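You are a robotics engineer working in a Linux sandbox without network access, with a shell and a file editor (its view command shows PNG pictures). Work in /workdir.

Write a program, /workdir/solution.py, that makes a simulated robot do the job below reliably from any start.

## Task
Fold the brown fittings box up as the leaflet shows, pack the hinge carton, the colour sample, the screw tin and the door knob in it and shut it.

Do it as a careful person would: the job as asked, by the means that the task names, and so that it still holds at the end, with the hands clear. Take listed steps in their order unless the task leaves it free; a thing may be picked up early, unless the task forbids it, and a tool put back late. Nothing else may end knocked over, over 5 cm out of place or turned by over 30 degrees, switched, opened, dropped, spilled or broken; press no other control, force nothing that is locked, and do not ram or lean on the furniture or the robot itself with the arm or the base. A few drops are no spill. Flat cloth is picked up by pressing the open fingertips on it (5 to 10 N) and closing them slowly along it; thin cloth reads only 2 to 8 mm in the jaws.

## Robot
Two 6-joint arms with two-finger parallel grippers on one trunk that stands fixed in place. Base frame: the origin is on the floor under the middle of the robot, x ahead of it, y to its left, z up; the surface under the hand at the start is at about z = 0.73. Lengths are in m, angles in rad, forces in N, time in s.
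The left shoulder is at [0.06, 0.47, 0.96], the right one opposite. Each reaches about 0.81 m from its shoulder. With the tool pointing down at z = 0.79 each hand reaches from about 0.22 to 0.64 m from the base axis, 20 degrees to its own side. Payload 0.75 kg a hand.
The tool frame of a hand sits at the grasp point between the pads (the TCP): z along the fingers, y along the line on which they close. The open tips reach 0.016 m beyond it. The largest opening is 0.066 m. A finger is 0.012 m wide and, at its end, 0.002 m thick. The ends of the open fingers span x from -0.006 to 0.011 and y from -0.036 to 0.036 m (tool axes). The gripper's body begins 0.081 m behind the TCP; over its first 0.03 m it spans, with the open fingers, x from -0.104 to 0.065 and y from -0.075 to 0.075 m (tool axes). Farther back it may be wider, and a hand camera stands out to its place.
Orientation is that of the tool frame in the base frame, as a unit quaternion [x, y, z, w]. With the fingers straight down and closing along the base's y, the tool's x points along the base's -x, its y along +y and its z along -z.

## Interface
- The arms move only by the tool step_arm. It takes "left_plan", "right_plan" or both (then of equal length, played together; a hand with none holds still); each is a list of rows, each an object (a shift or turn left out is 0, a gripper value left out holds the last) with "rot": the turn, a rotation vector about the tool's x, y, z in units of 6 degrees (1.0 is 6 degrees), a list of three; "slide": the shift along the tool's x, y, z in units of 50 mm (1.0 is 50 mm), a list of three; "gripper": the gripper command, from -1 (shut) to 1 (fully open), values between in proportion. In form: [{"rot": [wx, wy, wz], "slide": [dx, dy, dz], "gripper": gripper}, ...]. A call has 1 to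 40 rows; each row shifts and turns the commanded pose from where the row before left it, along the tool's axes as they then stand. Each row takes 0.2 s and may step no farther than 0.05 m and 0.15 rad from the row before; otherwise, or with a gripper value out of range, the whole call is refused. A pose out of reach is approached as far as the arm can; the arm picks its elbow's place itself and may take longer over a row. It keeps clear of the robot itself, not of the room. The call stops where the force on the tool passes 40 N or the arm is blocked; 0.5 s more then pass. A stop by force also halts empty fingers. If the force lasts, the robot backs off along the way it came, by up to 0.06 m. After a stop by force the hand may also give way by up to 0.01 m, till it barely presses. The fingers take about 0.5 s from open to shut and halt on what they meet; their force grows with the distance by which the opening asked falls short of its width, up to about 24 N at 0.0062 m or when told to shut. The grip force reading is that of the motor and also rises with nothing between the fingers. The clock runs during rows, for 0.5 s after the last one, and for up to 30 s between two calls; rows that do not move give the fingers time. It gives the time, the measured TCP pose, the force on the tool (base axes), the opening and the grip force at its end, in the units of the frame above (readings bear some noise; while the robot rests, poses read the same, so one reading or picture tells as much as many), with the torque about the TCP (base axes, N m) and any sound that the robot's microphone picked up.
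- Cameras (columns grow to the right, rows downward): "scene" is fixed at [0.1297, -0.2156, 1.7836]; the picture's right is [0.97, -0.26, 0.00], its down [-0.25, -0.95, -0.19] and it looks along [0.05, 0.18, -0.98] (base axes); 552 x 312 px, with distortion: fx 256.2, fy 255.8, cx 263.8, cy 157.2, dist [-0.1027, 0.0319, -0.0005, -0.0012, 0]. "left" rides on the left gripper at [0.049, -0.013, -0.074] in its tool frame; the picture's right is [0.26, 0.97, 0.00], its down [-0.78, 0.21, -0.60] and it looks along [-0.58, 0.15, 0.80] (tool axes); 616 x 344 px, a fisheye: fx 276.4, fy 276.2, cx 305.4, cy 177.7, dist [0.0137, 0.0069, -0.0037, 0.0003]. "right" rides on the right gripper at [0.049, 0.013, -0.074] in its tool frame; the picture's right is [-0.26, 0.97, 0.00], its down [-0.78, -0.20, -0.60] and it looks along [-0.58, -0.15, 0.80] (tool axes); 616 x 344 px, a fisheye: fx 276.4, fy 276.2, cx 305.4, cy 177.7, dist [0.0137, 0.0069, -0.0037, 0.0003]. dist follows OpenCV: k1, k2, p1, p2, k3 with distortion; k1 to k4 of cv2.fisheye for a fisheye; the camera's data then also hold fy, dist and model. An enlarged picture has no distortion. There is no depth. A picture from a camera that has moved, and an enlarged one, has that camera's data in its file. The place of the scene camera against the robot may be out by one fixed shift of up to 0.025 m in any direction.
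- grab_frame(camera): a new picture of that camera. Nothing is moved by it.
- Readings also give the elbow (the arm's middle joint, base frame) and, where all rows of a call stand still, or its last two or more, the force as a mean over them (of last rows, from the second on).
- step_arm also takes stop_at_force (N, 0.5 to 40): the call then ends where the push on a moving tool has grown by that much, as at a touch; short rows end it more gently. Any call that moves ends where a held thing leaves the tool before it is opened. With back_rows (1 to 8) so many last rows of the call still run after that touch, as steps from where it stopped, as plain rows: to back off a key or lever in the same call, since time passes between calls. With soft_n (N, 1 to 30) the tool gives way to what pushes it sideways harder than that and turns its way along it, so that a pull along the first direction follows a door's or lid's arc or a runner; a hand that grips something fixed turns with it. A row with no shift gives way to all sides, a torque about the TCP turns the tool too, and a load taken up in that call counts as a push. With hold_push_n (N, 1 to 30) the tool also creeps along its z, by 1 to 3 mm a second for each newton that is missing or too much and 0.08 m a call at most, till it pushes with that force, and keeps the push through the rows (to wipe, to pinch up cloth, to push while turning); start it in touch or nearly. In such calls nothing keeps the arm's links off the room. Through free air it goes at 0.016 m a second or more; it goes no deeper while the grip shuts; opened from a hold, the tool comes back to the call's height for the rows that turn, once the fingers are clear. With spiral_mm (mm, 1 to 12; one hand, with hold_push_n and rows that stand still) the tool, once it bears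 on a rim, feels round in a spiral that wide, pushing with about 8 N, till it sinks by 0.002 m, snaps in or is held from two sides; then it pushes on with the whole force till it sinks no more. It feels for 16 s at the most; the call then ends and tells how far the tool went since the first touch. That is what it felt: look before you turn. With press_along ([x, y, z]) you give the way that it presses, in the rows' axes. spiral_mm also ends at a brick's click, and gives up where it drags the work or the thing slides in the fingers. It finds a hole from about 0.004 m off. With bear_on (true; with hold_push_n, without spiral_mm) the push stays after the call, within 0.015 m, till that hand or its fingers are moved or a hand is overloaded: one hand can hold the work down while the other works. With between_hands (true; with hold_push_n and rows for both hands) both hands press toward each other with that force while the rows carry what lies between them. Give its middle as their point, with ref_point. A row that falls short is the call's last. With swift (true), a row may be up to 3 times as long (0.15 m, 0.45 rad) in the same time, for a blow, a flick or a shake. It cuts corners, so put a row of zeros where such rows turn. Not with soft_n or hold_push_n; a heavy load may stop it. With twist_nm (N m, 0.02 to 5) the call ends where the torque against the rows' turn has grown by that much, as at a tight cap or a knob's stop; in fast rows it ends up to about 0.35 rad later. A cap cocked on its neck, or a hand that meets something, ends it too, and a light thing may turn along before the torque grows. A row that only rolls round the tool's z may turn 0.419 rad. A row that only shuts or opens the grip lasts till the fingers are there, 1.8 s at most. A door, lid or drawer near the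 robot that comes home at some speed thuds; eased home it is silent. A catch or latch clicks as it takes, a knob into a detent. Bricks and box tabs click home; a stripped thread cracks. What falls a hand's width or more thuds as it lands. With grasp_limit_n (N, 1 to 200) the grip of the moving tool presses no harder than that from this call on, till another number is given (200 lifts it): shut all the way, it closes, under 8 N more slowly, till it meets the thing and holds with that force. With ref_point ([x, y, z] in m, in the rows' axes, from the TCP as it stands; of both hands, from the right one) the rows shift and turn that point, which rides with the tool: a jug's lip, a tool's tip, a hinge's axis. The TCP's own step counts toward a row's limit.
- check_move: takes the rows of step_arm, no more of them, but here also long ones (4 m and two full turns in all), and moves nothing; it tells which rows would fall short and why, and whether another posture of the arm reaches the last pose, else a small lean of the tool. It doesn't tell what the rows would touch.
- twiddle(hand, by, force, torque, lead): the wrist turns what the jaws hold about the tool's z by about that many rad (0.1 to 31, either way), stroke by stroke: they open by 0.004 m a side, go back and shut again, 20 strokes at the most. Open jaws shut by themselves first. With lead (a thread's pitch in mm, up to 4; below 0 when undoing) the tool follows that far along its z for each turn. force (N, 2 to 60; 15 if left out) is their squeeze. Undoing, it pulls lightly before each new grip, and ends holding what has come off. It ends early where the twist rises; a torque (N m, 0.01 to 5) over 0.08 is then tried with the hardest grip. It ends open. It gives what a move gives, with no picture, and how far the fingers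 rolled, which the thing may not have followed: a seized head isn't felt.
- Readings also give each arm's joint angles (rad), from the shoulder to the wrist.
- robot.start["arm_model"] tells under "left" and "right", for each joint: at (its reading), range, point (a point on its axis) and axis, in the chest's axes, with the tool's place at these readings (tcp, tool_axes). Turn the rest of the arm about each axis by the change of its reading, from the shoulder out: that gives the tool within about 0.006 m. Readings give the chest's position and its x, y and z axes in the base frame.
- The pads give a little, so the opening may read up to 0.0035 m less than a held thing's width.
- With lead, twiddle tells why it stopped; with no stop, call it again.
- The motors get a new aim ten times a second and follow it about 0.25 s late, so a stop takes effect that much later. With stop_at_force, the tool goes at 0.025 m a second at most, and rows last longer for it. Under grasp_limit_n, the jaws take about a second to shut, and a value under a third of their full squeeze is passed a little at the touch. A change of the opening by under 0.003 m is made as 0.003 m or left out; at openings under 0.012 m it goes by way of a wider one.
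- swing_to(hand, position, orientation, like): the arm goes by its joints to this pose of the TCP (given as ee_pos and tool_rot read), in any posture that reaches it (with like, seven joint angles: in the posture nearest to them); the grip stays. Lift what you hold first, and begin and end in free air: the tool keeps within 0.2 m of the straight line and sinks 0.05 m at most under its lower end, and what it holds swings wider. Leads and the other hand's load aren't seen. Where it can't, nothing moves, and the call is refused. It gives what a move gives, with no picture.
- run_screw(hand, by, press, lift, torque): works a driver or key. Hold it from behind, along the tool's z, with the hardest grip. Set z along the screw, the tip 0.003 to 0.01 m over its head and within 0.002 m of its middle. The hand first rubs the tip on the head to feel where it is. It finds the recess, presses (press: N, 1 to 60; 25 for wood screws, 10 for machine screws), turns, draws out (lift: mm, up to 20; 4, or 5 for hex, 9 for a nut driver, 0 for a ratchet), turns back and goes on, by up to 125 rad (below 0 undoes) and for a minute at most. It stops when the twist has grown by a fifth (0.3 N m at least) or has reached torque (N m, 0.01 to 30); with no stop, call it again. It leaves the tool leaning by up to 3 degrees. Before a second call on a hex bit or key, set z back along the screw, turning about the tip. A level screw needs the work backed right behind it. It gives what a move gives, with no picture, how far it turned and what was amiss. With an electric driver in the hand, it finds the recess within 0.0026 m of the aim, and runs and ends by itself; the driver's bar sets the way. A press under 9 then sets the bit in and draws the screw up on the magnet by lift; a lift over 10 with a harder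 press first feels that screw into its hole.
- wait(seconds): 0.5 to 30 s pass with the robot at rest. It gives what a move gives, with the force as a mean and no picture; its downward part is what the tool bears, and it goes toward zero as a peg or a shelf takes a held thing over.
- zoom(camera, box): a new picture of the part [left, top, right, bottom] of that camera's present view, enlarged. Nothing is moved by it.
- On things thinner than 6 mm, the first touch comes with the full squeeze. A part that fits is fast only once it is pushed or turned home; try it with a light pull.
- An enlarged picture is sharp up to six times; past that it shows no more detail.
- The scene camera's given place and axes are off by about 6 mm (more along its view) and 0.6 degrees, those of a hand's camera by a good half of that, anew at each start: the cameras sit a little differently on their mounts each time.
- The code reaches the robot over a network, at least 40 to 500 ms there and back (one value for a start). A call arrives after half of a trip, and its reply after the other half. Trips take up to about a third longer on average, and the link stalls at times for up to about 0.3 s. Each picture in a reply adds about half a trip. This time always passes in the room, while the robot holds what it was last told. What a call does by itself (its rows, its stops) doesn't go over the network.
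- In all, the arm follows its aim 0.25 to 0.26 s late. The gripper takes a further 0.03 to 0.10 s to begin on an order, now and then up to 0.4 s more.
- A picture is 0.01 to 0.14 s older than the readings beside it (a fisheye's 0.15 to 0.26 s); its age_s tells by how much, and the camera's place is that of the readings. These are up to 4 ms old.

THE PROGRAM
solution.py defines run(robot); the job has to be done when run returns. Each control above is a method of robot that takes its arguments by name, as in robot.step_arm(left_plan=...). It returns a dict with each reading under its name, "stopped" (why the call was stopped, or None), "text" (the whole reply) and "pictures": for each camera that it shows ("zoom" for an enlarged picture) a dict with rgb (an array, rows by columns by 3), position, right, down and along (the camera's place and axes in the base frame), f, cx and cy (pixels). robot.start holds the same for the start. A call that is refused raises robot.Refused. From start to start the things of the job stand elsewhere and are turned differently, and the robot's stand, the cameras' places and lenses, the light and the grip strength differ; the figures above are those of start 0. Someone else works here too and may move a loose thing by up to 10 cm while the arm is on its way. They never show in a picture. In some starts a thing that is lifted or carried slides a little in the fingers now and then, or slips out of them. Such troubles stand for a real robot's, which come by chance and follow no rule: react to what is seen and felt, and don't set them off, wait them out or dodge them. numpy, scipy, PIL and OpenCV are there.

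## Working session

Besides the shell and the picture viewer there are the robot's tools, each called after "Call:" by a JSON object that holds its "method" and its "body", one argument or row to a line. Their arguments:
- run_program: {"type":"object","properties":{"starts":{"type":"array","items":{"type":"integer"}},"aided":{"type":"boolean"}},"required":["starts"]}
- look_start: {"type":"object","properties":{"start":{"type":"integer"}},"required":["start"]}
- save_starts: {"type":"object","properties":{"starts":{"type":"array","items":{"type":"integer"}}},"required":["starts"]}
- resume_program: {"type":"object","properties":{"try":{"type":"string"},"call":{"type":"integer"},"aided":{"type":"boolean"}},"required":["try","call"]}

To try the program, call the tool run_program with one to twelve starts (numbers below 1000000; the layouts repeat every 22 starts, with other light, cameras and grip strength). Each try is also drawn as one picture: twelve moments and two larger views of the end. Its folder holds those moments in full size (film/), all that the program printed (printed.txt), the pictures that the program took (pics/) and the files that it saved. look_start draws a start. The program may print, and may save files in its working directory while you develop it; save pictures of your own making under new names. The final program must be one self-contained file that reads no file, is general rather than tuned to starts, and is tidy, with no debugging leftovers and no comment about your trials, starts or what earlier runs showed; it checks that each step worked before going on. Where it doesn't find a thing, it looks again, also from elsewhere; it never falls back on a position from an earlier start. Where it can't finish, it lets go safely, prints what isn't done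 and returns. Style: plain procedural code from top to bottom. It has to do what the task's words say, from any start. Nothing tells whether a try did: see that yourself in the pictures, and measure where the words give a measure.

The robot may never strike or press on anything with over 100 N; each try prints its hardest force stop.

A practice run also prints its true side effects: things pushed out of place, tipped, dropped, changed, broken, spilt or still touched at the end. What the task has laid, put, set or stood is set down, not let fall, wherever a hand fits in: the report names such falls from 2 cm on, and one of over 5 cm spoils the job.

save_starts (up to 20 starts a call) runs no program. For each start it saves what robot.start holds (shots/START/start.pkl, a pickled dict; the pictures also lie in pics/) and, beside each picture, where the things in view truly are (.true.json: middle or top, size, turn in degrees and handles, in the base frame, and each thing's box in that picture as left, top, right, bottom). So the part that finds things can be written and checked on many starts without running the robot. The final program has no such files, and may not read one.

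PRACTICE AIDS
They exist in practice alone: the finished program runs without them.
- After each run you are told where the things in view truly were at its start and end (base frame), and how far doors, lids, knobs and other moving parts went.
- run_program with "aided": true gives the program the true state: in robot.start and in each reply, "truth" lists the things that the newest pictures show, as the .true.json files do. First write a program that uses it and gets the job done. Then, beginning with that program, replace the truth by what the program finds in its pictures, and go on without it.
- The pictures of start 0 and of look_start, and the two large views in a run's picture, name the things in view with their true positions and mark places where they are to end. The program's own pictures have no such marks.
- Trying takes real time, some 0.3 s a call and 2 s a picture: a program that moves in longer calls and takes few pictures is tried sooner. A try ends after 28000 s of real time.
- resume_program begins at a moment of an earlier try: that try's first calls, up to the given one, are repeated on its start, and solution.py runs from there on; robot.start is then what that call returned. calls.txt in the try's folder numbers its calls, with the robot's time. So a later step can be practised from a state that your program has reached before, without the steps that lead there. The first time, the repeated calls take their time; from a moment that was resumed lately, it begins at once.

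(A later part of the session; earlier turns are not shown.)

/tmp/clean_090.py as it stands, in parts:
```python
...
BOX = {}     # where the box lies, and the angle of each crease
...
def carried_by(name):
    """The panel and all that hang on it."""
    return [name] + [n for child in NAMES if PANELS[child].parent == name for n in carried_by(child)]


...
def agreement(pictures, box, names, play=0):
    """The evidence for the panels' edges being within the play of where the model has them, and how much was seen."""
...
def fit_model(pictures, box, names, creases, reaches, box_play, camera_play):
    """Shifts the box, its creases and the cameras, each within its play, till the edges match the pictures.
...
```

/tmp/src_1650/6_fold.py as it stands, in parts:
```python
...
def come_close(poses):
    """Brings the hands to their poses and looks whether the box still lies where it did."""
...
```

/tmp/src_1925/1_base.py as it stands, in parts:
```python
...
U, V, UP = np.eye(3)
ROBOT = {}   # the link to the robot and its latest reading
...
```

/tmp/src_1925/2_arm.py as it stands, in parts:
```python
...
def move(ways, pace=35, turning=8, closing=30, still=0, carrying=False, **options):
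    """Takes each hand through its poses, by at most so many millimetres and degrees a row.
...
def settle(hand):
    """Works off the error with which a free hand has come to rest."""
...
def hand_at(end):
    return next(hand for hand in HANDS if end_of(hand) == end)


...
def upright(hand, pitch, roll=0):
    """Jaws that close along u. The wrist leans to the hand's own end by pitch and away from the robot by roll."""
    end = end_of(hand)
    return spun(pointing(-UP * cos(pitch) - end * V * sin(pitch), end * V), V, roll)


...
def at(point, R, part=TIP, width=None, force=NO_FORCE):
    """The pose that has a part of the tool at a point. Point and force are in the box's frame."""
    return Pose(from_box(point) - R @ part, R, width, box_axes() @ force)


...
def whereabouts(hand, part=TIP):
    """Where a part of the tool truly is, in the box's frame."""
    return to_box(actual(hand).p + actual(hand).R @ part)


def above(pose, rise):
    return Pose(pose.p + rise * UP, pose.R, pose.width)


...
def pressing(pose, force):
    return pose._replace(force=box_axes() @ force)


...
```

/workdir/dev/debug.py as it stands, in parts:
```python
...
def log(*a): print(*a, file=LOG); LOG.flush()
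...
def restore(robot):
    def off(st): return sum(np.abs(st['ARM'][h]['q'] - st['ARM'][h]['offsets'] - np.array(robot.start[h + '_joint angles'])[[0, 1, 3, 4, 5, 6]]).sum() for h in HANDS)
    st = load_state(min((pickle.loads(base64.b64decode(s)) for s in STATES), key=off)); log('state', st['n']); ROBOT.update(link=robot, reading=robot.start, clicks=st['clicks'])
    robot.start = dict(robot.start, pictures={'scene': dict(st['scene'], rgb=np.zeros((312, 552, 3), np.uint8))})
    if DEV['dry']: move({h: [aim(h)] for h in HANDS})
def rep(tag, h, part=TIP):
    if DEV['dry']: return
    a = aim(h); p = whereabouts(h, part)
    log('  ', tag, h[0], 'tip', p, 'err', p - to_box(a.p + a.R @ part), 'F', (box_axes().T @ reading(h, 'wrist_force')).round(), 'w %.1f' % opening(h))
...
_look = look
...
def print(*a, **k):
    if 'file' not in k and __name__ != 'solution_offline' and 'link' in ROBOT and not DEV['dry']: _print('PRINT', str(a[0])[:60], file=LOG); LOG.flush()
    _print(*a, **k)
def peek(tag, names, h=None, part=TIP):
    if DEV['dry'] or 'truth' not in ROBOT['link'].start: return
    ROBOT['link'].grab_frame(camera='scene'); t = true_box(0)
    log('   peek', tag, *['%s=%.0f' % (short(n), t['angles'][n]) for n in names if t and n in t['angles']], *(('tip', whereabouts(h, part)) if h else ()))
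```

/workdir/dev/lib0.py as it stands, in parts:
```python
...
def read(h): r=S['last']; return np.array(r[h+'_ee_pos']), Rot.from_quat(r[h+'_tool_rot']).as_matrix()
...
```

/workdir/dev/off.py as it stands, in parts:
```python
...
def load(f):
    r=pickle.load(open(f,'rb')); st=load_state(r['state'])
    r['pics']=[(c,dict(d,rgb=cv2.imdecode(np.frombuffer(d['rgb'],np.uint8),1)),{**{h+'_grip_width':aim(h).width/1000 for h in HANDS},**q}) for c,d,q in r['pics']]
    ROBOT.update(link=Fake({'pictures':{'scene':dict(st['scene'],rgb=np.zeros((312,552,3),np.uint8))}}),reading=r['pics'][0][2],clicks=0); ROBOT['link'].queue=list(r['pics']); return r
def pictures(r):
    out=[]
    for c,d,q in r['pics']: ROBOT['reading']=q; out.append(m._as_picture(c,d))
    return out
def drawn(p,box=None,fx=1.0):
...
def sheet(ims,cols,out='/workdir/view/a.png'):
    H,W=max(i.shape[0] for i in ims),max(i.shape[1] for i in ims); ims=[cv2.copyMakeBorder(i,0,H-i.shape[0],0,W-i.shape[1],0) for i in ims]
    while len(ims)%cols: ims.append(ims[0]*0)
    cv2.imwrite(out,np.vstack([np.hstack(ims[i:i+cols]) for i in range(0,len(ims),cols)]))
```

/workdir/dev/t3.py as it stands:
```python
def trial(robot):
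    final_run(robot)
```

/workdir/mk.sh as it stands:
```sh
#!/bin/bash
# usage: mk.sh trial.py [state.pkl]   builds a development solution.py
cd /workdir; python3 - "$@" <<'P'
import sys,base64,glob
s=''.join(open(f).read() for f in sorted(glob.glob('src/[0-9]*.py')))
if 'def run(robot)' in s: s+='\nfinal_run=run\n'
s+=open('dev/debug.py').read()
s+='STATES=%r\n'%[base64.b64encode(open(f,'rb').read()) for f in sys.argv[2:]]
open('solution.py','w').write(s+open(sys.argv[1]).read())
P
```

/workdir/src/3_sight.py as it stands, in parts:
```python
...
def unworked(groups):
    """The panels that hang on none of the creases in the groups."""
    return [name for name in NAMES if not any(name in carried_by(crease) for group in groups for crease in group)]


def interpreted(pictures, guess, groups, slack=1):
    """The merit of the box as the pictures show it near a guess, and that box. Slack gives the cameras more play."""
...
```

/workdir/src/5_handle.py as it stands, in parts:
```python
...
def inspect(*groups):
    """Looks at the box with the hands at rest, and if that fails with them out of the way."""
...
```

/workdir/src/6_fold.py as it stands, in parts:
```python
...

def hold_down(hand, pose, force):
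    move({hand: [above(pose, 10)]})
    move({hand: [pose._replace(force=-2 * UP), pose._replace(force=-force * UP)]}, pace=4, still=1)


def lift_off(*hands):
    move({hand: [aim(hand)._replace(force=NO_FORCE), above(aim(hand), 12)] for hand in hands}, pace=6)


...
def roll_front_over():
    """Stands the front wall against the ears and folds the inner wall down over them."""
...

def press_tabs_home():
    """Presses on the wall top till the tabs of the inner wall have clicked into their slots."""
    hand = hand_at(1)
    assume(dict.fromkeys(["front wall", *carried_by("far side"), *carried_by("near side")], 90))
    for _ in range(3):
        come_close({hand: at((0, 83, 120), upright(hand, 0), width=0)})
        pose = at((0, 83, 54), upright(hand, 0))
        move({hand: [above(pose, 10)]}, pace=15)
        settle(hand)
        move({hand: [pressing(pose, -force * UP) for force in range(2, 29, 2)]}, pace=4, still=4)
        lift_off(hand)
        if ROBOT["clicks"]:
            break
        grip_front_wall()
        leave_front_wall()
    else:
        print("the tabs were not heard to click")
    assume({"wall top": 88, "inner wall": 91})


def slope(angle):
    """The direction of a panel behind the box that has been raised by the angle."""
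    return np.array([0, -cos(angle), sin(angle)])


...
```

```bash
cd /workdir && cat dev/off.py; cat /tmp/q6.py; cat /tmp/q11.py; ls runs/094_start172 | grep rec_ | tr '\n' ' ' | cut -c1-1500
```

```text
"""offline helpers"""
import sys,os,pickle,json,glob; os.chdir('/tmp'); sys.path[:0]=['/workdir']
import builtins, solution as m; from solution import *; print=builtins.print
class Fake:
    def __init__(s,start): s.start=start; s.queue=[]
    def next(s,key):
        c,d,r=s.queue.pop(0); ROBOT['reading']=r; return dict(r,pictures={key:d},text='')
    def zoom(s,**k): return s.next('zoom')
    def grab_frame(s,camera): return s.next(camera)
def shot(k):
    s=pickle.load(open(f'/workdir/shots/{k}/start.pkl','rb')); s['truth']=json.load(open(f'/workdir/shots/{k}/pics/000_scene.true.json'))['things']; DEV['truth'].clear(); note(s); return s
def load(f):
    r=pickle.load(open(f,'rb')); st=load_state(r['state'])
    r['pics']=[(c,dict(d,rgb=cv2.imdecode(np.frombuffer(d['rgb'],np.uint8),1)),{**{h+'_grip_width':aim(h).width/1000 for h in HANDS},**q}) for c,d,q in r['pics']]
    ROBOT.update(link=Fake({'pictures':{'scene':dict(st['scene'],rgb=np.zeros((312,552,3),np.uint8))}}),reading=r['pics'][0][2],clicks=0); ROBOT['link'].queue=list(r['pics']); return r
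def pictures(r):
    out=[]
    for c,d,q in r['pics']: ROBOT['reading']=q; out.append(m._as_picture(c,d))
    return out
def drawn(p,box=None,fx=1.0):
    im=cv2.resize(np.clip(p['colour'],0,255).astype(np.uint8)[:,:,::-1],None,fx=fx,fy=fx,interpolation=cv2.INTER_CUBIC)
    if box:
        e=visible_edges(p,box,NAMES)
        if len(e['point']):
            s,b,h=edge_strength(p,e,1)
            for (x,y),fr,st,hi in zip(e['pixel'],e['free'],s.max(1),h.any(1)):
                cv2.circle(im,(int((x+.5)*fx),int((y+.5)*fx)),1,(160,160,160) if hi else (0,0,255) if st<0.35 else (0,255,0) if fr else (255,255,0),-1)
    return im
def sheet(ims,cols,out='/workdir/view/a.png'):
    H,W=max(i.shape[0] for i in ims),max(i.shape[1] for i in ims); ims=[cv2.copyMakeBorder(i,0,H-i.shape[0],0,W-i.shape[1],0) for i in ims]
    while len(ims)%cols: ims.append(ims[0]*0)
    cv2.imwrite(out,np.vstack([np.hstack(ims[i:i+cols]) for i in range(0,len(ims),cols)]))
import sys; sys.path.insert(0,'/workdir/dev'); from off import *
ims=[]
for f in sorted(glob.glob('/workdir/runs/%s/rec_*_look.pkl'%sys.argv[1])):
    n=pickle.load(open(f,'rb'))['state']['n']
    if int(sys.argv[2])<=n<=int(sys.argv[3]):
        r=load(f); ps=pictures(r); print(f,n,len(ps)); ims+=[drawn(p,None,0.85) for p in ps[:3]]
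sheet(ims,3)
import sys; sys.path.insert(0,'/workdir/dev'); from off import *
old=open('/tmp/old_sol.py').read(); src=old[old.index('def fitted('):old.index('# ---------------------------------------------------------------- finding the box')]
exec(src.replace('def look(','def old_look(').replace('find_again(','old_find(') ,m.__dict__)
fs=sorted(glob.glob('/workdir/runs/087*/rec_*_look.pkl')+glob.glob('/workdir/runs/091*/rec_*_look.pkl'))[int(sys.argv[1])::6]
rng=np.random.default_rng(int(sys.argv[1])); tally={}
def attempt(f,fn,d):
    r=load(f); ROBOT['link'].queue+= [r['pics'][0]]
    BOX.update(centre=BOX['centre']+(*d[:2],0),heading=BOX['heading']+d[2])
    try: fn(*r['groups'],hands=[c for c,_,_ in r['pics'] if c!='scene']); return dict(BOX),r
    except RuntimeError: return None,r
for f in fs:
    ref,r=attempt(f,m._look,np.zeros(3))
    if not ref: print('ref fail',f); continue
    size=rng.choice([6,12,25,50]); d=np.array([*level(rng.uniform(0,360))[:2]*size,rng.normal()*size/8]); out=[]
    for name,fn in (('old',m.old_look),('new',m._look)):
        b,_=attempt(f,fn,d)
        e=None if not b else (length(b['centre']-ref['centre']),abs(b['heading']-ref['heading']),max(abs(b['angles'][n]-ref['angles'][n]) for n in NAMES[1:]))
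        k='fail' if not b else 'ok' if e[0]<3 and e[1]<1.2 else 'bad'
        tally.setdefault((name,int(size)),[]).append(k); out.append((k,e and np.round(e,1)))
    if out[1][0]!='ok': print(f[14:],size,out)
for k in sorted(tally): print(k,{v:tally[k].count(v) for v in('ok','fail','bad')})
rec_001_calib.pkl rec_002_calib.pkl rec_003_calib.pkl rec_004_calib.pkl rec_005_calib.pkl rec_006_calib.pkl rec_007_calib.pkl rec_008_calib.pkl rec_009_calib.pkl rec_010_calib.pkl rec_011_calib.pkl rec_012_calib.pkl rec_013_calib.pkl rec_014_calib.pkl rec_015_calib.pkl rec_016_calib.pkl rec_017_item.pkl rec_018_item.pkl rec_019_item.pkl rec_020_item.pkl rec_021_item.pkl rec_022_look.pkl rec_023_look.pkl rec_024_look.pkl rec_025_look.pkl rec_026_look.pkl rec_027_look.pkl rec_028_look.pkl rec_029_look.pkl rec_030_look.pkl rec_031_look.pkl rec_032_look.pkl rec_033_look.pkl rec_034_look.pkl rec_035_look.pkl rec_036_look.pkl rec_037_look.pkl rec_038_look.pkl rec_039_look.pkl rec_040_look.pkl rec_041_look.pkl rec_042_look.pkl rec_043_look.pkl rec_044_look.pkl rec_045_look.pkl rec_046_look.pkl rec_047_look.pkl rec_048_look.pkl rec_049_look.pkl rec_050_look.pkl rec_051_look.pkl rec_052_look.pkl rec_053_look.pkl rec_054_look.pkl rec_055_look.pkl rec_056_look.pkl rec_057_look.pkl rec_058_look.pkl rec_059_look.pkl rec_060_look.pkl rec_061_look.pkl rec_062_look.pkl rec_063_look.pkl rec_064_look.pkl rec_065_look.pkl rec_066_look.pkl rec_067_look.pkl rec_068_look.pkl rec_069_look.pkl rec_070_look.pkl rec_071_look.pkl 
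```

```bash
cd /workdir && for d in runs/08[0-9]_* runs/09[0-9]_*; do [ -f $d/log.txt ] || continue; python3 - $d <<'P'
import sys,re
L=open(sys.argv[1]+'/log.txt').read().split('\n')
out=[];on=False
for l in L:
    if l.startswith('>> raise_front'): on=True
    if l.startswith(('>> raise_back')): on=False
    if on:
        if l.startswith('>>'): out.append(l.split()[1][:6].upper())
        elif l.startswith('#'):
            m=re.findall(r'(?:fw|wt|iw)=\S+',l)
            if m: out.append(' '.join(m))
if out: print(sys.argv[1][5:], ' '.join(out)[:200])
P
done
```

```text
087_start121 RAISE_ fw=46(43.6) BEND_W fw=41(40.2) wt=31(30.5) ROLL_F fw=88(89.6) wt=72(77.5) iw=108(101.5) PRESS_ wt=72(77.5) iw=108(101.5) fw=86(89.4)
087_start126 RAISE_ fw=47(43.8) BEND_W wt=41(32.6) fw=35(38.5) ROLL_F wt=40(32.6) fw=88(89.6) iw=108(103.2) PRESS_ iw=108(103.2) wt=88(80.8) fw=84(89.5) iw=91(98.3)
087_start129 RAISE_ fw=46(44.0) BEND_W fw=36(39.3) wt=40(32.4) ROLL_F wt=40(32.4) fw=90(89.5) iw=108(99.2) wt=72(79.9) PRESS_ iw=108(99.2) wt=72(79.9) fw=88(89.4)
087_start131 RAISE_ fw=2(-0.1) RAISE_ fw=43(41.3) BEND_W wt=35(33.0) fw=39(39.2) ROLL_F iw=108(103.8) fw=90(89.7) PRESS_ iw=108(103.8) fw=92(89.4)
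087_start132 RAISE_ fw=46(44.0) BEND_W fw=33(36.2) wt=42(35.6) ROLL_F wt=40(35.6) fw=90(89.6) wt=72(77.0) iw=108(102.0) PRESS_ wt=72(77.0) iw=108(102.0) fw=86(89.4)
087_start133 RAISE_ fw=48(44.4) BEND_W wt=36(33.1) fw=37(36.5) ROLL_F iw=108(99.2) wt=72(79.9) fw=88(89.5) PRESS_ iw=108(99.2) wt=72(79.9) fw=88(89.4)
087_start134 RAISE_ fw=45(43.5) BEND_W fw=33(35.9) wt=44(37.0) ROLL_F wt=44(37.0) fw=88(89.5) wt=72(80.2) iw=108(98.8) PRESS_ wt=72(80.2) iw=108(98.8) fw=84(89.4)
087_start135 RAISE_ fw=45(42.4) BEND_W wt=39(33.3) fw=33(35.5) ROLL_F wt=40(33.3) iw=108(102.1) wt=72(76.9) fw=92(89.6) PRESS_ iw=108(102.1) wt=72(76.9) fw=88(89.4)
087_start136 RAISE_ fw=46(44.2) BEND_W fw=36(37.3) wt=37(32.2) ROLL_F wt=37(32.2) fw=88(89.5) wt=72(79.9) iw=108(99.1) PRESS_ wt=72(79.9) iw=108(99.1) fw=88(89.4)
087_start137 RAISE_ fw=47(44.2) BEND_W fw=37(39.2) wt=37(31.1) ROLL_F wt=36(31.1) fw=90(89.7) CARRY_ wt=72(76.4) iw=108(102.6) PRESS_ wt=72(76.4) iw=108(102.6) fw=88(89.4)
087_start138 RAISE_ fw=45(42.5) BEND_W fw=39(38.9) wt=33(31.2) ROLL_F fw=90(89.7) iw=108(103.4) PRESS_ iw=108(103.4) fw=92(89.4)
087_start139 RAISE_ fw=45(42.9) BEND_W fw=33(39.4) wt=45(33.4) ROLL_F fw=33(39.4) wt=44(33.4) fw=88(89.6) wt=72(78.3) iw=108(100.8) PRESS_ wt=72(78.3) iw=108(100.8) fw=92(89.4)
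091_start157 RAISE_ fw=47(44.3) BEND_W fw=33(38.1) wt=43(32.4) ROLL_F fw=34(38.1) wt=41(32.4) fw=90(89.6) iw=108(102.4) wt=72(76.6) CARRY_ iw=108(102.4) wt=72(76.6) iw=108(101.1) wt=72(78.0) PRESS_ iw=108(101.1) w
094_start164 RAISE_ fw=45(43.2) BEND_W wt=39(33.8) fw=36(38.5) ROLL_F wt=38(33.8) wt=72(77.8) fw=88(89.6) iw=108(101.3) PRESS_ wt=72(77.8) iw=108(101.3) fw=88(89.5)
094_start165 RAISE_ fw=45(43.7) BEND_W fw=40(38.8) wt=32(31.6) ROLL_F fw=88(89.7) iw=108(103.5) PRESS_ iw=108(103.5) fw=88(89.4)
094_start166 RAISE_ fw=47(43.2) BEND_W wt=35(32.8) fw=36(37.9) ROLL_F wt=72(80.1) iw=108(99.0) fw=90(89.5) CARRY_ wt=72(80.1) iw=108(99.0) wt=72(80.3) iw=108(98.8) PRESS_ wt=72(80.3) iw=108(98.8) wt=88(83.7) iw=91
094_start167 RAISE_ fw=45(42.8) BEND_W fw=39(38.0) wt=33(32.8) ROLL_F fw=90(89.6) wt=72(76.7) iw=108(102.3) CARRY_ wt=72(76.7) iw=108(102.3) wt=72(77.4) iw=108(101.6) PRESS_ wt=72(77.4) iw=108(101.6) fw=88(89.4)
094_start168 RAISE_ fw=47(43.2) BEND_W wt=40(30.9) fw=36(39.0) ROLL_F wt=39(30.9) iw=108(103.0) fw=90(89.6) CARRY_ iw=108(103.0) iw=108(101.8) wt=72(77.2) PRESS_ iw=108(101.8) wt=72(77.2) fw=90(89.4)
094_start169 RAISE_ fw=46(43.6) BEND_W wt=33(31.9) fw=40(39.1) ROLL_F fw=90(89.8) PRESS_
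094_start170 RAISE_ fw=44(42.2) BEND_W wt=38(32.3) fw=37(39.8) ROLL_F wt=36(32.3) fw=90(89.6) iw=108(103.3) CARRY_ iw=108(103.3) wt=72(77.0) iw=108(102.0) PRESS_ wt=72(77.0) iw=108(102.0) fw=88(89.4)
094_start171 RAISE_ fw=45(43.1) BEND_W wt=38(32.6) fw=37(38.4) ROLL_F wt=72(76.2) fw=90(89.6) iw=108(102.7) CARRY_ wt=72(76.2) iw=108(102.7) wt=72(77.2) iw=108(101.8) PRESS_ wt=72(77.2) iw=108(101.8) fw=90(89.4)
094_start172 RAISE_ fw=59(43.8) BEND_W fw=59(43.8) fw=8(33.4) wt=72(-0.1) ROLL_F fw=7(33.4) wt=71(-0.1) fw=23(49.2) wt=72(1.4) DRAG_B fw=22(49.2) wt=71(1.4) fw=23(47.8) wt=72(1.3) ROLL_F fw=23(47.8) wt=72(1.3) fw=
094_start173 RAISE_ fw=46(44.1) BEND_W fw=37(39.6) wt=39(32.5) ROLL_F wt=37(32.5) fw=88(89.6) iw=108(103.2) CARRY_ iw=108(103.2) wt=72(77.4) iw=108(101.6) PRESS_ wt=72(77.4) iw=108(101.6) fw=86(89.4)
094_start174 RAISE_ fw=45(43.3) BEND_W fw=40(40.9) wt=33(30.2) ROLL_F fw=88(89.6) wt=72(76.3) iw=108(102.7) PRESS_ wt=72(76.3) iw=108(102.7) fw=88(89.4)
094_start175 RAISE_ fw=46(43.9) BEND_W wt=43(35.0) fw=33(36.3) ROLL_F wt=41(35.0) iw=108(102.8) wt=72(76.2) fw=90(89.6) PRESS_ iw=108(102.8) wt=72(76.2) fw=92(89.4)
```

```bash
cd /workdir && ./mk.sh dev/t3.py && cat > /tmp/q12.py <<'P'
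import sys; sys.path.insert(0,'/workdir/dev'); from off import *
ims=[]
for f in sorted(glob.glob('/workdir/runs/%s/rec_*_look.pkl'%sys.argv[1])):
    n=pickle.load(open(f,'rb'))['state']['n']
    if int(sys.argv[2])<=n<=int(sys.argv[3]):
        r=load(f); print(f,n,[c for c,_,_ in r['pics']],r['groups'])
        ps=pictures(r)[:3]
        if not r['groups']: continue
        s,box=interpreted(ps,BOX,r['groups']); print('merit',s,{k:round(box['angles'][k],1) for k in ('front wall','wall top','inner wall')})
        ims+=[drawn(p,box,0.85) for p in ps]
        b0=dict(BOX); pp=[dict(p) for p in ps]
        fit_model(pp,b0,unworked(r['groups']),{},(14,8,5,3),(10,10,3),(0.3,0.05))
        for a in range(0,92,4):
            b={**b0,'angles':{**b0['angles'],'front wall':a}}
            print(a,[np.round(agreement([p],b,carried_by('front wall'),8),1).tolist() for p in pp])
sheet(ims,3)
P
python3 /tmp/q12.py 094_start172 228 252; cp /tmp/clean_090.py /tmp/keep.py
```

```text
/workdir/runs/094_start172/rec_042_look.pkl 232 ['scene', 'left', 'right'] ({'front wall': (0, 92)},)
merit 0.333380523457547 {'front wall': np.float64(59.1), 'wall top': 0.0, 'inner wall': 0.0}
0 [[-17.9, 26.6], [-42.4, 61.4], [-4.1, 13.6]]
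4 [[-15.3, 22.5], [-40.8, 59.5], [-4.4, 15.0]]
8 [[-14.9, 22.1], [-39.3, 57.5], [-4.6, 16.1]]
12 [[-12.6, 18.9], [-38.3, 56.2], [-4.5, 17.4]]
16 [[-11.9, 17.8], [-37.3, 54.8], [-4.2, 18.6]]
20 [[-10.6, 15.8], [-35.5, 52.1], [-3.7, 19.4]]
24 [[-9.4, 13.9], [-33.8, 49.7], [-3.0, 20.8]]
28 [[-1.1, 1.8], [-19.5, 28.7], [-2.2, 21.4]]
32 [[0.0, 0.0], [-6.0, 9.0], [-1.4, 21.9]]
36 [[0.0, 0.0], [-3.9, 5.8], [2.5, 13.7]]
40 [[0.0, 0.0], [-0.7, 1.0], [3.8, 14.1]]
44 [[0.0, 0.0], [0.8, 1.2], [3.7, 10.1]]
48 [[0.0, 0.0], [5.7, 14.3], [3.5, 10.4]]
52 [[0.0, 0.0], [-2.6, 23.7], [2.8, 10.2]]
56 [[0.0, 0.0], [1.0, 24.9], [2.3, 10.4]]
60 [[0.0, 0.0], [8.2, 25.9], [1.2, 11.2]]
64 [[0.0, 0.0], [-1.9, 26.5], [0.8, 10.8]]
68 [[0.0, 0.0], [-6.1, 28.1], [-0.4, 9.2]]
72 [[0.0, 0.0], [-5.2, 28.5], [-1.2, 9.9]]
76 [[0.0, 0.0], [-4.6, 31.7], [-1.7, 9.3]]
80 [[0.0, 0.0], [0.6, 32.6], [-2.2, 9.4]]
84 [[0.0, 0.0], [3.4, 33.2], [-2.2, 10.0]]
88 [[0.0, 0.0], [-2.0, 34.5], [-2.3, 10.7]]
/workdir/runs/094_start172/rec_043_look.pkl 236 ['scene', 'left', 'right', 'scene'] ()
/workdir/runs/094_start172/rec_044_look.pkl 251 ['scene', 'left', 'right'] ({'front wall': (8, 72), 'wall top': (0, 80)},)
merit 0.4117747555827827 {'front wall': np.float64(8.4), 'wall top': np.float64(71.8), 'inner wall': 0.0}
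0 [[0.0, 0.0], [-36.7, 54.8], [-4.1, 13.5]]
4 [[0.0, 0.0], [-34.5, 51.9], [-4.3, 15.2]]
8 [[0.0, 0.0], [-33.7, 50.6], [-4.3, 16.0]]
12 [[0.0, 0.0], [-32.8, 49.3], [-3.9, 17.3]]
16 [[0.0, 0.0], [-31.3, 47.2], [-3.3, 18.5]]
20 [[0.0, 0.0], [-20.4, 31.0], [-2.6, 19.3]]
24 [[0.0, 0.0], [-13.7, 21.0], [0.8, 17.0]]
28 [[0.0, 0.0], [-12.1, 18.1], [3.3, 6.8]]
32 [[0.0, 0.0], [2.7, 8.0], [3.5, 7.2]]
36 [[0.0, 0.0], [6.1, 15.6], [4.0, 8.7]]
40 [[0.0, 0.0], [-6.9, 31.4], [3.3, 9.1]]
44 [[0.0, 0.0], [10.4, 59.0], [2.8, 9.0]]
48 [[0.0, 0.0], [-13.3, 94.7], [2.0, 9.3]]
52 [[0.0, 0.0], [-9.1, 47.0], [1.5, 8.4]]
56 [[0.0, 0.0], [-7.6, 48.2], [0.1, 8.6]]
60 [[0.0, 0.0], [-1.2, 48.8], [-1.1, 9.4]]
64 [[0.0, 0.0], [-10.2, 49.8], [-2.0, 9.6]]
68 [[0.0, 0.0], [-13.8, 51.4], [-2.4, 8.5]]
72 [[0.0, 0.0], [-12.6, 51.8], [-2.6, 8.6]]
76 [[0.0, 0.0], [-11.9, 53.5], [-3.1, 8.6]]
80 [[0.0, 0.0], [-6.8, 56.0], [-3.0, 9.3]]
84 [[0.0, 0.0], [-5.0, 56.6], [-3.6, 9.9]]
88 [[0.0, 0.0], [-11.2, 58.0], [-3.7, 11.8]]
```

View /workdir/view/a.png

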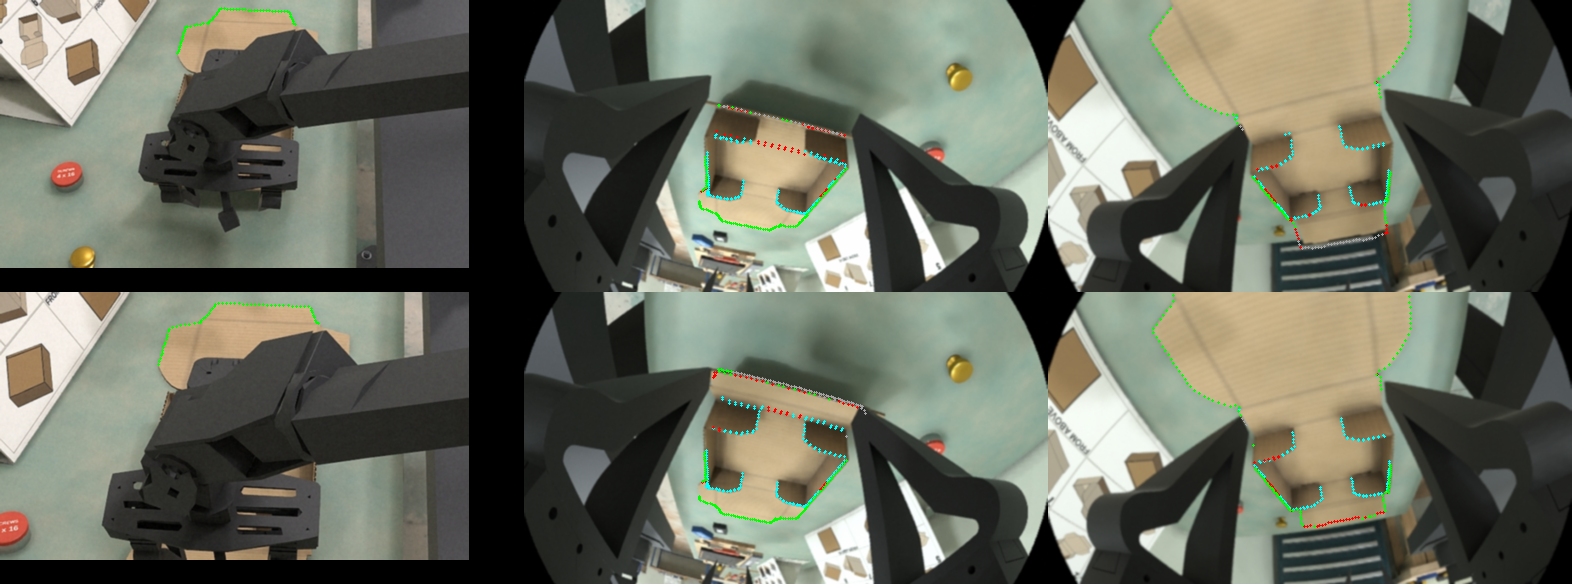

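```bash
cd /workdir && head -c 600 runs/094_start169/calls.txt; echo; sed -n '286,324p' runs/094_start169/calls.txt | cut -c1-260; ls runs/094_start169 | grep -v -E "rec_|state_"
```

```text
1 4.7 s step_arm
2 4.9 s zoom
3 6.5 s zoom
4 10.9 s step_arm
5 11.2 s grab_frame
6 11.7 s grab_frame
7 15.9 s step_arm
8 16.2 s grab_frame
9 16.7 s grab_frame
10 21.7 s step_arm
11 21.9 s grab_frame
12 22.4 s grab_frame
13 27.7 s step_arm
14 27.9 s grab_frame
15 28.3 s grab_frame
16 33.3 s step_arm
17 33.6 s grab_frame
18 34.0 s grab_frame
19 38.6 s step_arm
20 38.9 s grab_frame
21 39.3 s grab_frame
22 43.6 s step_arm
23 43.9 s grab_frame
24 44.3 s grab_frame
25 50.7 s step_arm
26 51.0 s grab_frame
27 51.4 s grab_frame
28 57.2 s step_arm
29 57.5 s zoom
30 59.0 s step_arm
31 59.2 s zoom
32 61.1
286 588.8 s step_arm
287 589.0 s zoom
288 589.4 s grab_frame
289 589.8 s grab_frame
290 591.3 s step_arm
291 593.5 s step_arm
292 594.8 s step_arm
293 600.2 s step_arm
294 603.1 s step_arm
295 605.9 s step_arm
296 608.1 s step_arm
297 609.7 s step_arm
298 611.0 s step_arm
299 615.2 s step_arm
300 617.1 s step_arm
301 621.9 s step_arm
302 622.1 s zoom
303 622.5 s grab_frame
304 622.9 s grab_frame
305 626.4 s step_arm
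306 626.7 s zoom
307 627.1 s grab_frame
308 627.4 s grab_frame
309 629.2 s step_arm
310 630.2 s step_arm
311 631.1 s step_arm
312 632.1 s step_arm
313 636.8 s step_arm
314 639.0 s step_arm
315 643.3 s step_arm
316 643.5 s zoom
317 643.9 s grab_frame
318 644.3 s grab_frame
319 646.3 s step_arm
320 649.0 s step_arm
321 651.8 s step_arm
322 655.9 s step_arm
323 656.2 s zoom
324 656.5 s grab_frame
calls.txt
film
film.png
log.txt
pics
printed.txt
solution.py
```

```bash
cd /workdir && cat m.py; ls runs/094_start169/pics | sed -n '1,400p' | awk -F_ '$1>=286 && $1<=324' | grep png | tr '\n' ' '
```

```text
import sys,glob,os
from tools import *
run=sorted(glob.glob('runs/*'))[-1] if not os.path.isdir('runs/'+sys.argv[1]) else 'runs/'+sys.argv[1]
a=[x for x in sys.argv[1:] if not os.path.isdir('runs/'+x)]
f=sorted(glob.glob(run+'/pics/*.png'),key=lambda s:int(os.path.basename(s).split('_')[0])); f=[x for x in f if not os.path.basename(x).startswith('000')]
f=eval('f['+a[0]+']'); cols=int(a[1]) if len(a)>1 else 3; fx=float(a[2]) if len(a)>2 else 0.9
mont(f,'view/a.png',cols,fx); print(run,len(f))
288_zoom.png 289_left.png 290_right.png 293_zoom.png 294_left.png 295_right.png 309_zoom.png 310_left.png 311_right.png 313_zoom.png 314_left.png 315_right.png 
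```

```bash
cd /workdir && cat > dev/t11.py <<'P'
def trial(robot):
    restore(robot)
    h = hand_at(1); N = ['front wall', 'wall top', 'inner wall']
    _m = move
    def mv(*a, **k):
        _m(*a, **k)
        if whereabouts(h)[2] < 75:
            rep(traceback.extract_stack()[-2].name + ':%d c%d' % (traceback.extract_stack()[-2].lineno, ROBOT['clicks']), h); peek('', N)
            t = DEV['truth']['box']; log('        box', t['centre'], t['yaw'])
    globals()['move'] = mv
    roll_front_over()
    inspect({"front wall": (22, 92)})
    press_tabs_home()
    inspect({"front wall": (22, 92)})
P
./mk.sh dev/t11.py runs/094_start169/state_285.pkl
```

```text
(no output)
```

Call:
{"method": "resume_program", "body": {
  "try": "094_start169",
  "call": 285,
  "aided": true
}}

```text
start 169: the program ran to its end; ended at 646 s after 46 calls; force stops 0; side effects: none; picture: runs/095_start169/film.png
truly, at the start (base frame, m): brown fittings box middle [0.398, 0.07, 0.731], turned -17.0 degrees; hinge carton middle [0.493, -0.29, 0.741], turned 0.0 degrees; brown fittings box inside top [0.399, 0.072, 0.733], turned -17.0 degrees; colour sample middle [0.373, -0.345, 0.739], turned -113.0 degrees; screw tin middle [0.429, 0.47, 0.74], turned -33.0 degrees; door knob middle [0.279, 0.425, 0.741], turned 146.0 degrees; brown fittings box left back ear middle [0.32, 0.212, 0.731], turned to 0.0 degrees (shut 90.0, open 0.0); brown fittings box left lid wing middle [0.362, 0.314, 0.731], turned to 0.0 degrees (shut 90.0, open 0.0); brown fittings box back wall middle [0.431, 0.177, 0.731], turned to -0.0 degrees (shut 90.0, open 0.0); brown fittings box left front ear middle [0.253, -0.003, 0.731], turned to -0.0 degrees (shut 90.0, open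 0.0); brown fittings box inner wall middle [0.347, -0.092, 0.731], turned to -0.0 degrees (shut 90.0, open 0.0); brown fittings box wall top middle [0.356, -0.065, 0.731], turned to -0.0 degrees (shut 90.0, open 0.0); brown fittings box lid middle [0.463, 0.279, 0.731], turned to 0.0 degrees (shut 90.0, open 0.0); brown fittings box front wall middle [0.365, -0.037, 0.731], turned to -0.0 degrees (shut 90.0, open 0.0); brown fittings box left side middle [0.286, 0.105, 0.731], turned to 0.0 degrees (shut 90.0, open 0.0); brown fittings box lid flap middle [0.494, 0.377, 0.731], turned to 0.0 degrees (shut 90.0, open 0.0)
truly, at the end (base frame, m): brown fittings box middle [0.386, -0.038, 0.732], turned -3.0 degrees; hinge carton middle [0.572, -0.303, 0.741], turned 150.0 degrees; brown fittings box inside top [0.386, -0.037, 0.733], turned -3.0 degrees; colour sample middle [0.545, -0.404, 0.739], turned -121.0 degrees; screw tin middle [0.429, 0.47, 0.74], turned -33.0 degrees; door knob middle [0.279, 0.425, 0.741], turned 146.0 degrees; brown fittings box lid middle [0.397, 0.18, 0.731], turned to 0.0 degrees (shut 90.0, open 0.0); brown fittings box lid flap middle [0.402, 0.283, 0.732], turned to 0.0 degrees (shut 90.0, open 0.0); brown fittings box left lid wing middle [0.29, 0.189, 0.732], turned to 0.1 degrees (shut 90.0, open 0.0); brown fittings box wall top middle [0.381, -0.122, 0.783], turned to 89.7 degrees (shut 90.0, open 0.0); brown fittings box front wall middle [0.381, -0.125, 0.757], turned to 89.4 degrees (shut 90.0, open 0.0); brown fittings box right lid wing middle [0.504, 0.178, 0.732], turned to 0.1 degrees (shut 90.0, open 0.0); brown fittings box back wall middle [0.391, 0.074, 0.732], turned to -0.0 degrees (shut 90.0, open 0.0); brown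 fittings box inner wall middle [0.382, -0.118, 0.757], turned to 89.5 degrees (shut 90.0, open 0.0); brown fittings box left back ear middle [0.327, 0.048, 0.757], turned to 89.4 degrees (shut 90.0, open 0.0); brown fittings box right back ear middle [0.453, 0.041, 0.757], turned to 89.9 degrees (shut 90.0, open 0.0)
truly, parts that move: brown fittings box left back ear turns from 90 (shut) to 0 (open) degrees: 0 at the start, -45.9 to 150.1 on the way, 89.4 at the end; brown fittings box left lid wing turns from 90 (shut) to 0 (open) degrees: 0 at the start, 0 to 0.1 on the way, 0.1 at the end; brown fittings box back wall turns from 90 (shut) to 0 (open) degrees: -0 at the start, -0.7 to 0.7 on the way, -0 at the end; brown fittings box left front ear turns from 90 (shut) to 0 (open) degrees: -0 at the start, -46 to 150.6 on the way, 89.6 at the end; brown fittings box inner wall turns from 90 (shut) to 0 (open) degrees: -0 at the start, -0 to 110 on the way, 89.5 at the end; brown fittings box wall top turns from 90 (shut) to 0 (open) degrees: -0 at the start, -0 to 97.6 on the way, 89.7 at the end; brown fittings box lid turns from 90 (shut) to 0 (open) degrees: 0 at the start, 0 to 0.4 on the way, 0 at the end; brown fittings box front wall turns from 90 (shut) to 0 (open) degrees: -0 at the start, -0 to 90.5 on the way, 89.4 at the end
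```

```bash
cd /workdir && cut -c1-200 runs/095_start169/log.txt
```

```text
state 285
>> roll_front_over call 285 t581
#289 t587 look box 391 -35 -92.3 err 5.3 3.9 0.7 
   roll_front_over:1636 c0 r tip [ 33.8 200.3  37.9] err [-1.2 -1.2  2.4] F [-3.  1.  2.] w 40.6
   peek  fw=39 wt=32 iw=1
        box [0.386, -0.039, 0.731] -3.0
   roll_front_over:1638 c0 r tip [41.3 74.7 43.1] err [6.3 4.2 5.6] F [-2.  4.  6.] w 44.6
   peek  fw=90 wt=80 iw=8
        box [0.386, -0.038, 0.731] -3.0
   roll_front_over:1640 c0 r tip [30.3 72.9  8.6] err [-4.7 -2.1 -2.9] F [-4.  2.  4.] w 28.2
   peek  fw=90 wt=98 iw=59
        box [0.386, -0.038, 0.731] -3.0
   roll_front_over:1643 c0 r tip [29.3 79.3  9. ] err [-5.7 -2.7 -3. ] F [  8. -11.  -9.] w 13.0
   peek  fw=90 wt=70 iw=106
        box [0.386, -0.038, 0.732] -3.0
   roll_front_over:1644 c0 r tip [30.2 81.5 11.7] err [-4.8 -1.5  0.7] F [-7.  6.  1.] w 8.1
   peek  fw=90 wt=71 iw=109
        box [0.386, -0.038, 0.732] -3.0
   roll_front_over:1643 c0 r tip [29.9 81.6 10.2] err [-5.1 -0.4 -1.8] F [ 6. -8. -6.] w 8.4
   peek  fw=90 wt=70 iw=110
        box [0.386, -0.038, 0.732] -3.0
   roll_front_over:1644 c0 r tip [30.2 81.5 12.4] err [-4.8 -1.5  1.4] F [-6.  4.  2.] w 8.4
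   peek  fw=90 wt=72 iw=108
        box [0.386, -0.038, 0.733] -3.0
#311 t622 look box 390 -34 -92.3 err 4.3 5.1 0.7 iw=108(103.4) fw=88(89.7)
>> press_tabs_home call 311 t622
#315 t627 look box 390 -35 -92.3 err 4.3 4.5 0.7 iw=108(103.4)
   press_tabs_home:1660 c0 r tip [-0.  84.4 66.4] err [-0.   1.4  2.4] F [ 0. -1.  2.] w 0.0
   peek  fw=90 wt=76 iw=103
        box [0.386, -0.039, 0.732] -3.0
   settle:390 c0 r tip [-1.8 86.4 58.2] err [-1.8  3.4 -5.8] F [-5.  5.  2.] w 0.0
   peek  fw=90 wt=76 iw=103
        box [0.386, -0.039, 0.732] -3.0
   settle:390 c0 r tip [-0.8 84.4 63.2] err [-0.8  1.4 -0.8] F [ 2. -1. -3.] w 0.0
   peek  fw=90 wt=76 iw=103
        box [0.386, -0.039, 0.732] -3.0
   settle:390 c0 r tip [ 1.  82.9 65.5] err [ 1.  -0.1  1.5] F [-1.  1. -3.] w 0.0
   peek  fw=90 wt=76 iw=103
        box [0.386, -0.039, 0.732] -3.0
   !! 324 ['heard: click, click']
   press_tabs_home:1662 c2 r tip [-0.4 81.8 53.8] err [-0.4 -1.2 -0.2] F [ 2. -2. 31.] w 0.0
   peek  fw=90 wt=90 iw=90
        box [0.386, -0.038, 0.732] -3.0
   lift_off:1448 c2 r tip [ 0.3 79.6 68.4] err [ 0.3 -3.4  2.4] F [ 1. -1. -4.] w 0.0
   peek  fw=89 wt=90 iw=90
        box [0.386, -0.038, 0.732] -3.0
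#331 t645 look box 390 -34 -92.3 err 4.2 4.3 0.7 fw=90(89.4)
END t645 calls 331 cpu 2
```

```bash
cd /workdir && cat > dev/t11.py <<'P'
def trial(robot):
    restore(robot)
    h = hand_at(1); N = ['front wall', 'wall top', 'inner wall']
    _m = move
    def mv(*a, **k):
        _m(*a, **k)
        if whereabouts(h)[2] < 125 and traceback.extract_stack()[-2].name != 'settle':
            rep(traceback.extract_stack()[-2].name + ':%d c%d' % (traceback.extract_stack()[-2].lineno, ROBOT['clicks']), h); peek('', N)
            t = DEV['truth']['box']; log('        box', t['centre'], t['yaw'], {k: (DEV['truth'][k]['now'], DEV['truth'][k]['n']) for k in DEV['truth'] if 'front ear' in k or 'side' in k and 'now' in DEV['truth'][k]})
    globals()['move'] = mv
    peek('', N)
    press_tabs_home()
    inspect({"front wall": (22, 92)})
P
./mk.sh dev/t11.py runs/094_start169/state_304.pkl
```

```text
(no output)
```

Call:
{"method": "resume_program", "body": {
  "try": "094_start169",
  "call": 304,
  "aided": true
}}

```text
start 169: the program ran to its end; ended at 660 s after 30 calls; force stops 0; side effects: kit box front is still touched; kit box inner is still touched; kit box back is still touched; kit box lid is still touched; kit box flap is still touched; picture: runs/096_start169/film.png
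truly, at the start (base frame, m): brown fittings box middle [0.398, 0.07, 0.731], turned -17.0 degrees; hinge carton middle [0.493, -0.29, 0.741], turned 0.0 degrees; brown fittings box inside top [0.399, 0.072, 0.733], turned -17.0 degrees; colour sample middle [0.373, -0.345, 0.739], turned -113.0 degrees; screw tin middle [0.429, 0.47, 0.74], turned -33.0 degrees; door knob middle [0.279, 0.425, 0.741], turned 146.0 degrees; brown fittings box left back ear middle [0.32, 0.212, 0.731], turned to 0.0 degrees (shut 90.0, open 0.0); brown fittings box left lid wing middle [0.362, 0.314, 0.731], turned to 0.0 degrees (shut 90.0, open 0.0); brown fittings box back wall middle [0.431, 0.177, 0.731], turned to -0.0 degrees (shut 90.0, open 0.0); brown fittings box left front ear middle [0.253, -0.003, 0.731], turned to -0.0 degrees (shut 90.0, open 0.0); brown fittings box inner wall middle [0.347, -0.092, 0.731], turned to -0.0 degrees (shut 90.0, open 0.0); brown fittings box wall top middle [0.356, -0.065, 0.731], turned to -0.0 degrees (shut 90.0, open 0.0); brown fittings box lid middle [0.463, 0.279, 0.731], turned to 0.0 degrees (shut 90.0, open 0.0); brown fittings box front wall middle [0.365, -0.037, 0.731], turned to -0.0 degrees (shut 90.0, open 0.0); brown fittings box left side middle [0.286, 0.105, 0.731], turned to 0.0 degrees (shut 90.0, open 0.0); brown fittings box lid flap middle [0.494, 0.377, 0.731], turned to 0.0 degrees (shut 90.0, open 0.0)
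truly, at the end (base frame, m): brown fittings box middle [0.319, -0.077, 0.837], turned 64.0 degrees; hinge carton middle [0.572, -0.303, 0.741], turned 150.0 degrees; brown fittings box inside top [0.317, -0.076, 0.839], turned 64.0 degrees; colour sample middle [0.545, -0.404, 0.739], turned -121.0 degrees; screw tin middle [0.429, 0.47, 0.74], turned -33.0 degrees; brown fittings box inner wall middle [0.383, -0.123, 0.868], turned to 116.9 degrees (shut 90.0, open 0.0); brown fittings box front wall middle [0.389, -0.125, 0.865], turned to 90.3 degrees (shut 90.0, open 0.0); brown fittings box wall top middle [0.38, -0.132, 0.89], turned to 62.8 degrees (shut 90.0, open 0.0); brown fittings box right side middle [0.35, -0.01, 0.897], turned to 89.8 degrees (shut 90.0, open 0.0); brown fittings box left side middle [0.276, -0.16, 0.825], turned to 90.1 degrees (shut 90.0, open 0.0); brown fittings box right back ear middle [0.265, 0.005, 0.882], turned to 89.4 degrees (shut 90.0, open 0.0); brown fittings box left back ear middle [0.213, -0.098, 0.831], turned to 88.9 degrees (shut 90.0, open 0.0); brown fittings box back wall middle [0.226, -0.022, 0.819], turned to -31.7 degrees (shut 90.0, open 0.0); brown fittings box right lid wing middle [0.207, 0.129, 0.796], turned to 0.1 degrees (shut 90.0, open 0.0); brown fittings box lid middle [0.166, 0.039, 0.756], turned to -7.5 degrees (shut 90.0, open 0.0); leaflet middle [0.683, 0.013, 0.863], turned -106.0 degrees
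truly, parts that move: brown fittings box left back ear turns from 90 (shut) to 0 (open) degrees: 0 at the start, 0 to 89.4 on the way, 88.9 at the end; brown fittings box left lid wing turns from 90 (shut) to 0 (open) degrees: 0 at the start, -1.7 to 0.1 on the way, -1.5 at the end; brown fittings box back wall turns from 90 (shut) to 0 (open) degrees: -0 at the start, -31.7 to 1.6 on the way, -31.7 at the end; brown fittings box left front ear turns from 90 (shut) to 0 (open) degrees: -0 at the start, -0 to 90.1 on the way, 89.6 at the end; brown fittings box inner wall turns from 90 (shut) to 0 (open) degrees: -0 at the start, -0 to 117 on the way, 116.9 at the end; brown fittings box wall top turns from 90 (shut) to 0 (open) degrees: -0 at the start, -0 to 97.9 on the way, 62.8 at the end; brown fittings box lid turns from 90 (shut) to 0 (open) degrees: 0 at the start, -7.8 to 1.6 on the way, -7.5 at the end; brown fittings box front wall turns from 90 (shut) to 0 (open) degrees: -0 at the start, -0 to 90.5 on the way, 90.3 at the end
```

```bash
cd /workdir && cut -c1-220 runs/096_start169/log.txt
```

```text
state 304
   peek  fw=90 wt=70 iw=108
>> press_tabs_home call 305 t623
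   come_close:1397 c0 r tip [ -2.   86.9 121.3] err [-2.   3.9  1.3] F [-4.  5.  0.] w 0.0
   peek  fw=90 wt=70 iw=108
        box [0.386, -0.039, 0.731] -3.0 {'left front ear': (89.6, 307), 'left side': (90.2, 307), 'right front ear': (89.6, 307), 'right side': (90.0, 307)}
#310 t626 look box 390 -35 -92.3 err 3.7 4.2 0.7 
   press_tabs_home:1660 c0 r tip [-0.4 85.2 65.5] err [-0.4  2.2  1.5] F [2. 0. 2.] w 0.0
   peek  fw=90 wt=70 iw=108
        box [0.386, -0.039, 0.731] -3.0 {'left front ear': (89.6, 308), 'left side': (90.2, 312), 'right front ear': (89.6, 308), 'right side': (90.0, 312)}
   press_tabs_home:1662 c0 r tip [ 0.5 82.7 55.4] err [ 0.5 -0.3  1.4] F [ 2. -2. 38.] w 0.0
   peek  fw=90 wt=70 iw=107
        box [0.386, -0.039, 0.731] -3.0 {'left front ear': (89.6, 308), 'left side': (90.2, 316), 'right front ear': (89.6, 308), 'right side': (90.0, 316)}
   lift_off:1448 c0 r tip [ 0.4 82.5 65.8] err [ 0.4 -0.5 -0.2] F [ 0.  1. -3.] w 0.0
   peek  fw=90 wt=70 iw=108
        box [0.386, -0.039, 0.731] -3.0 {'left front ear': (89.6, 308), 'left side': (90.2, 318), 'right front ear': (89.6, 308), 'right side': (89.9, 318)}
   come_close:1397 c0 r tip [-0.9 82.3 87.3] err [-0.9 -0.9  1.3] F [ 0. -1.  2.] w 34.1
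   peek  fw=90 wt=70 iw=108
        box [0.386, -0.039, 0.731] -3.0 {'left front ear': (89.6, 308), 'left side': (90.2, 320), 'right front ear': (89.6, 308), 'right side': (89.9, 320)}
#323 t644 look box 389 -35 -92.4 err 3.3 4.5 0.6 
   grip_front_wall:1700 c0 r tip [ 1.  82.2 18. ] err [ 1. -1.  2.] F [ 1. -0.  2.] w 34.1
   peek  fw=90 wt=70 iw=108
        box [0.386, -0.039, 0.731] -3.0 {'left front ear': (89.6, 308), 'left side': (90.2, 325), 'right front ear': (89.6, 308), 'right side': (89.9, 325)}
   grip:399 c0 r tip [ 0.4 83.6 16.1] err [0.4 0.4 0.1] F [-3.  3.  4.] w 8.4
   peek  fw=90 wt=70 iw=110
        box [0.385, -0.039, 0.732] -3.0 {'left front ear': (89.6, 308), 'left side': (90.2, 327), 'right front ear': (89.6, 308), 'right side': (89.9, 327)}
   leave_front_wall:1706 c0 r tip [ -1.9  83.6 108.1] err [-1.9  0.4  2.1] F [ 0. -0. -3.] w 29.8
   peek  fw=87 wt=68 iw=80
        box [0.382, -0.056, 0.802] -3.0 {'left front ear': (89.6, 308), 'left side': (90.2, 329), 'right front ear': (89.6, 308), 'right side': (89.9, 329)}
   look failed the box is not to be seen
Traceback (most recent call last):
  File "solution.py", line 2146, in run
    try: trial(robot if DEV['dry'] else Link(robot))
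         ~~~~~^^^^^^^^^^^^^^^^^^^^^^^^^^^^^^^^^^^^^^
  File "solution.py", line 2179, in trial
    press_tabs_home()
    ~~~~~~~~~~~~~~~^^
  File "solution.py", line 2156, in g
    return f(*a, **k)
  File "solution.py", line 1658, in press_tabs_home
    come_close({hand: at((0, 83, 120), upright(hand, 0), width=0)})
    ~~~~~~~~~~^^^^^^^^^^^^^^^^^^^^^^^^^^^^^^^^^^^^^^^^^^^^^^^^^^^^^
  File "solution.py", line 1398, in come_close
    look()
    ~~~~^^
  File "solution.py", line 2091, in look
    try: _look(*groups, hands=hands)
         ~~~~~^^^^^^^^^^^^^^^^^^^^^^
  File "solution.py", line 897, in look
    raise RuntimeError("the box is not to be seen")
RuntimeError: the box is not to be seen

END t658 calls 334 cpu 2
```

```bash
cd /workdir && python3 - <<'P'
import re
f='src/6_fold.py'; s=open(f).read()
old=s[s.index('def press_tabs_home():'):s.index('def slope(angle):')]
new='''def press_tabs_home():
    """Presses on the wall top till the tabs of the inner wall click into their slots, and tells whether they did."""
    hand, heard = hand_at(1), ROBOT["clicks"]
    come_close({hand: at((0, 83, 120), upright(hand, 0), width=0)})
    pose = at((0, 83, 54), upright(hand, 0))
    move({hand: [above(pose, 10)]}, pace=15)
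    settle(hand)
    move({hand: [pressing(pose, -force * UP) for force in range(2, 29, 2)]}, pace=4, still=4)
    lift_off(hand)
    return ROBOT["clicks"] > heard


'''
open('/tmp/new_press.py','w').write(new)
P
cat > dev/t11.py <<'P'
exec(%r)
def trial(robot):
    restore(robot)
    h = hand_at(1); N = ['front wall', 'wall top', 'inner wall']
    _m = move
    def mv(*a, **k):
        _m(*a, **k)
        if whereabouts(h)[2] < 125 and traceback.extract_stack()[-2].name not in ('settle', 'come_close', 'hold_down'):
            rep(traceback.extract_stack()[-2].name + ':%%d c%%d' %% (traceback.extract_stack()[-2].lineno, ROBOT['clicks']), h); peek('', N)
    globals()['move'] = mv
    peek('', N)
    for i in range(3):
        if press_tabs_home(): break
        roll_front_over()
        inspect({"front wall": (22, 92)})
    inspect({"front wall": (22, 92)})
P
python3 - <<'P'
t=open('/workdir/dev/t11.py').read(); open('/workdir/dev/t11.py','w').write(t % open('/tmp/new_press.py').read())
P
./mk.sh dev/t11.py runs/094_start169/state_304.pkl
```

```text
(no output)
```

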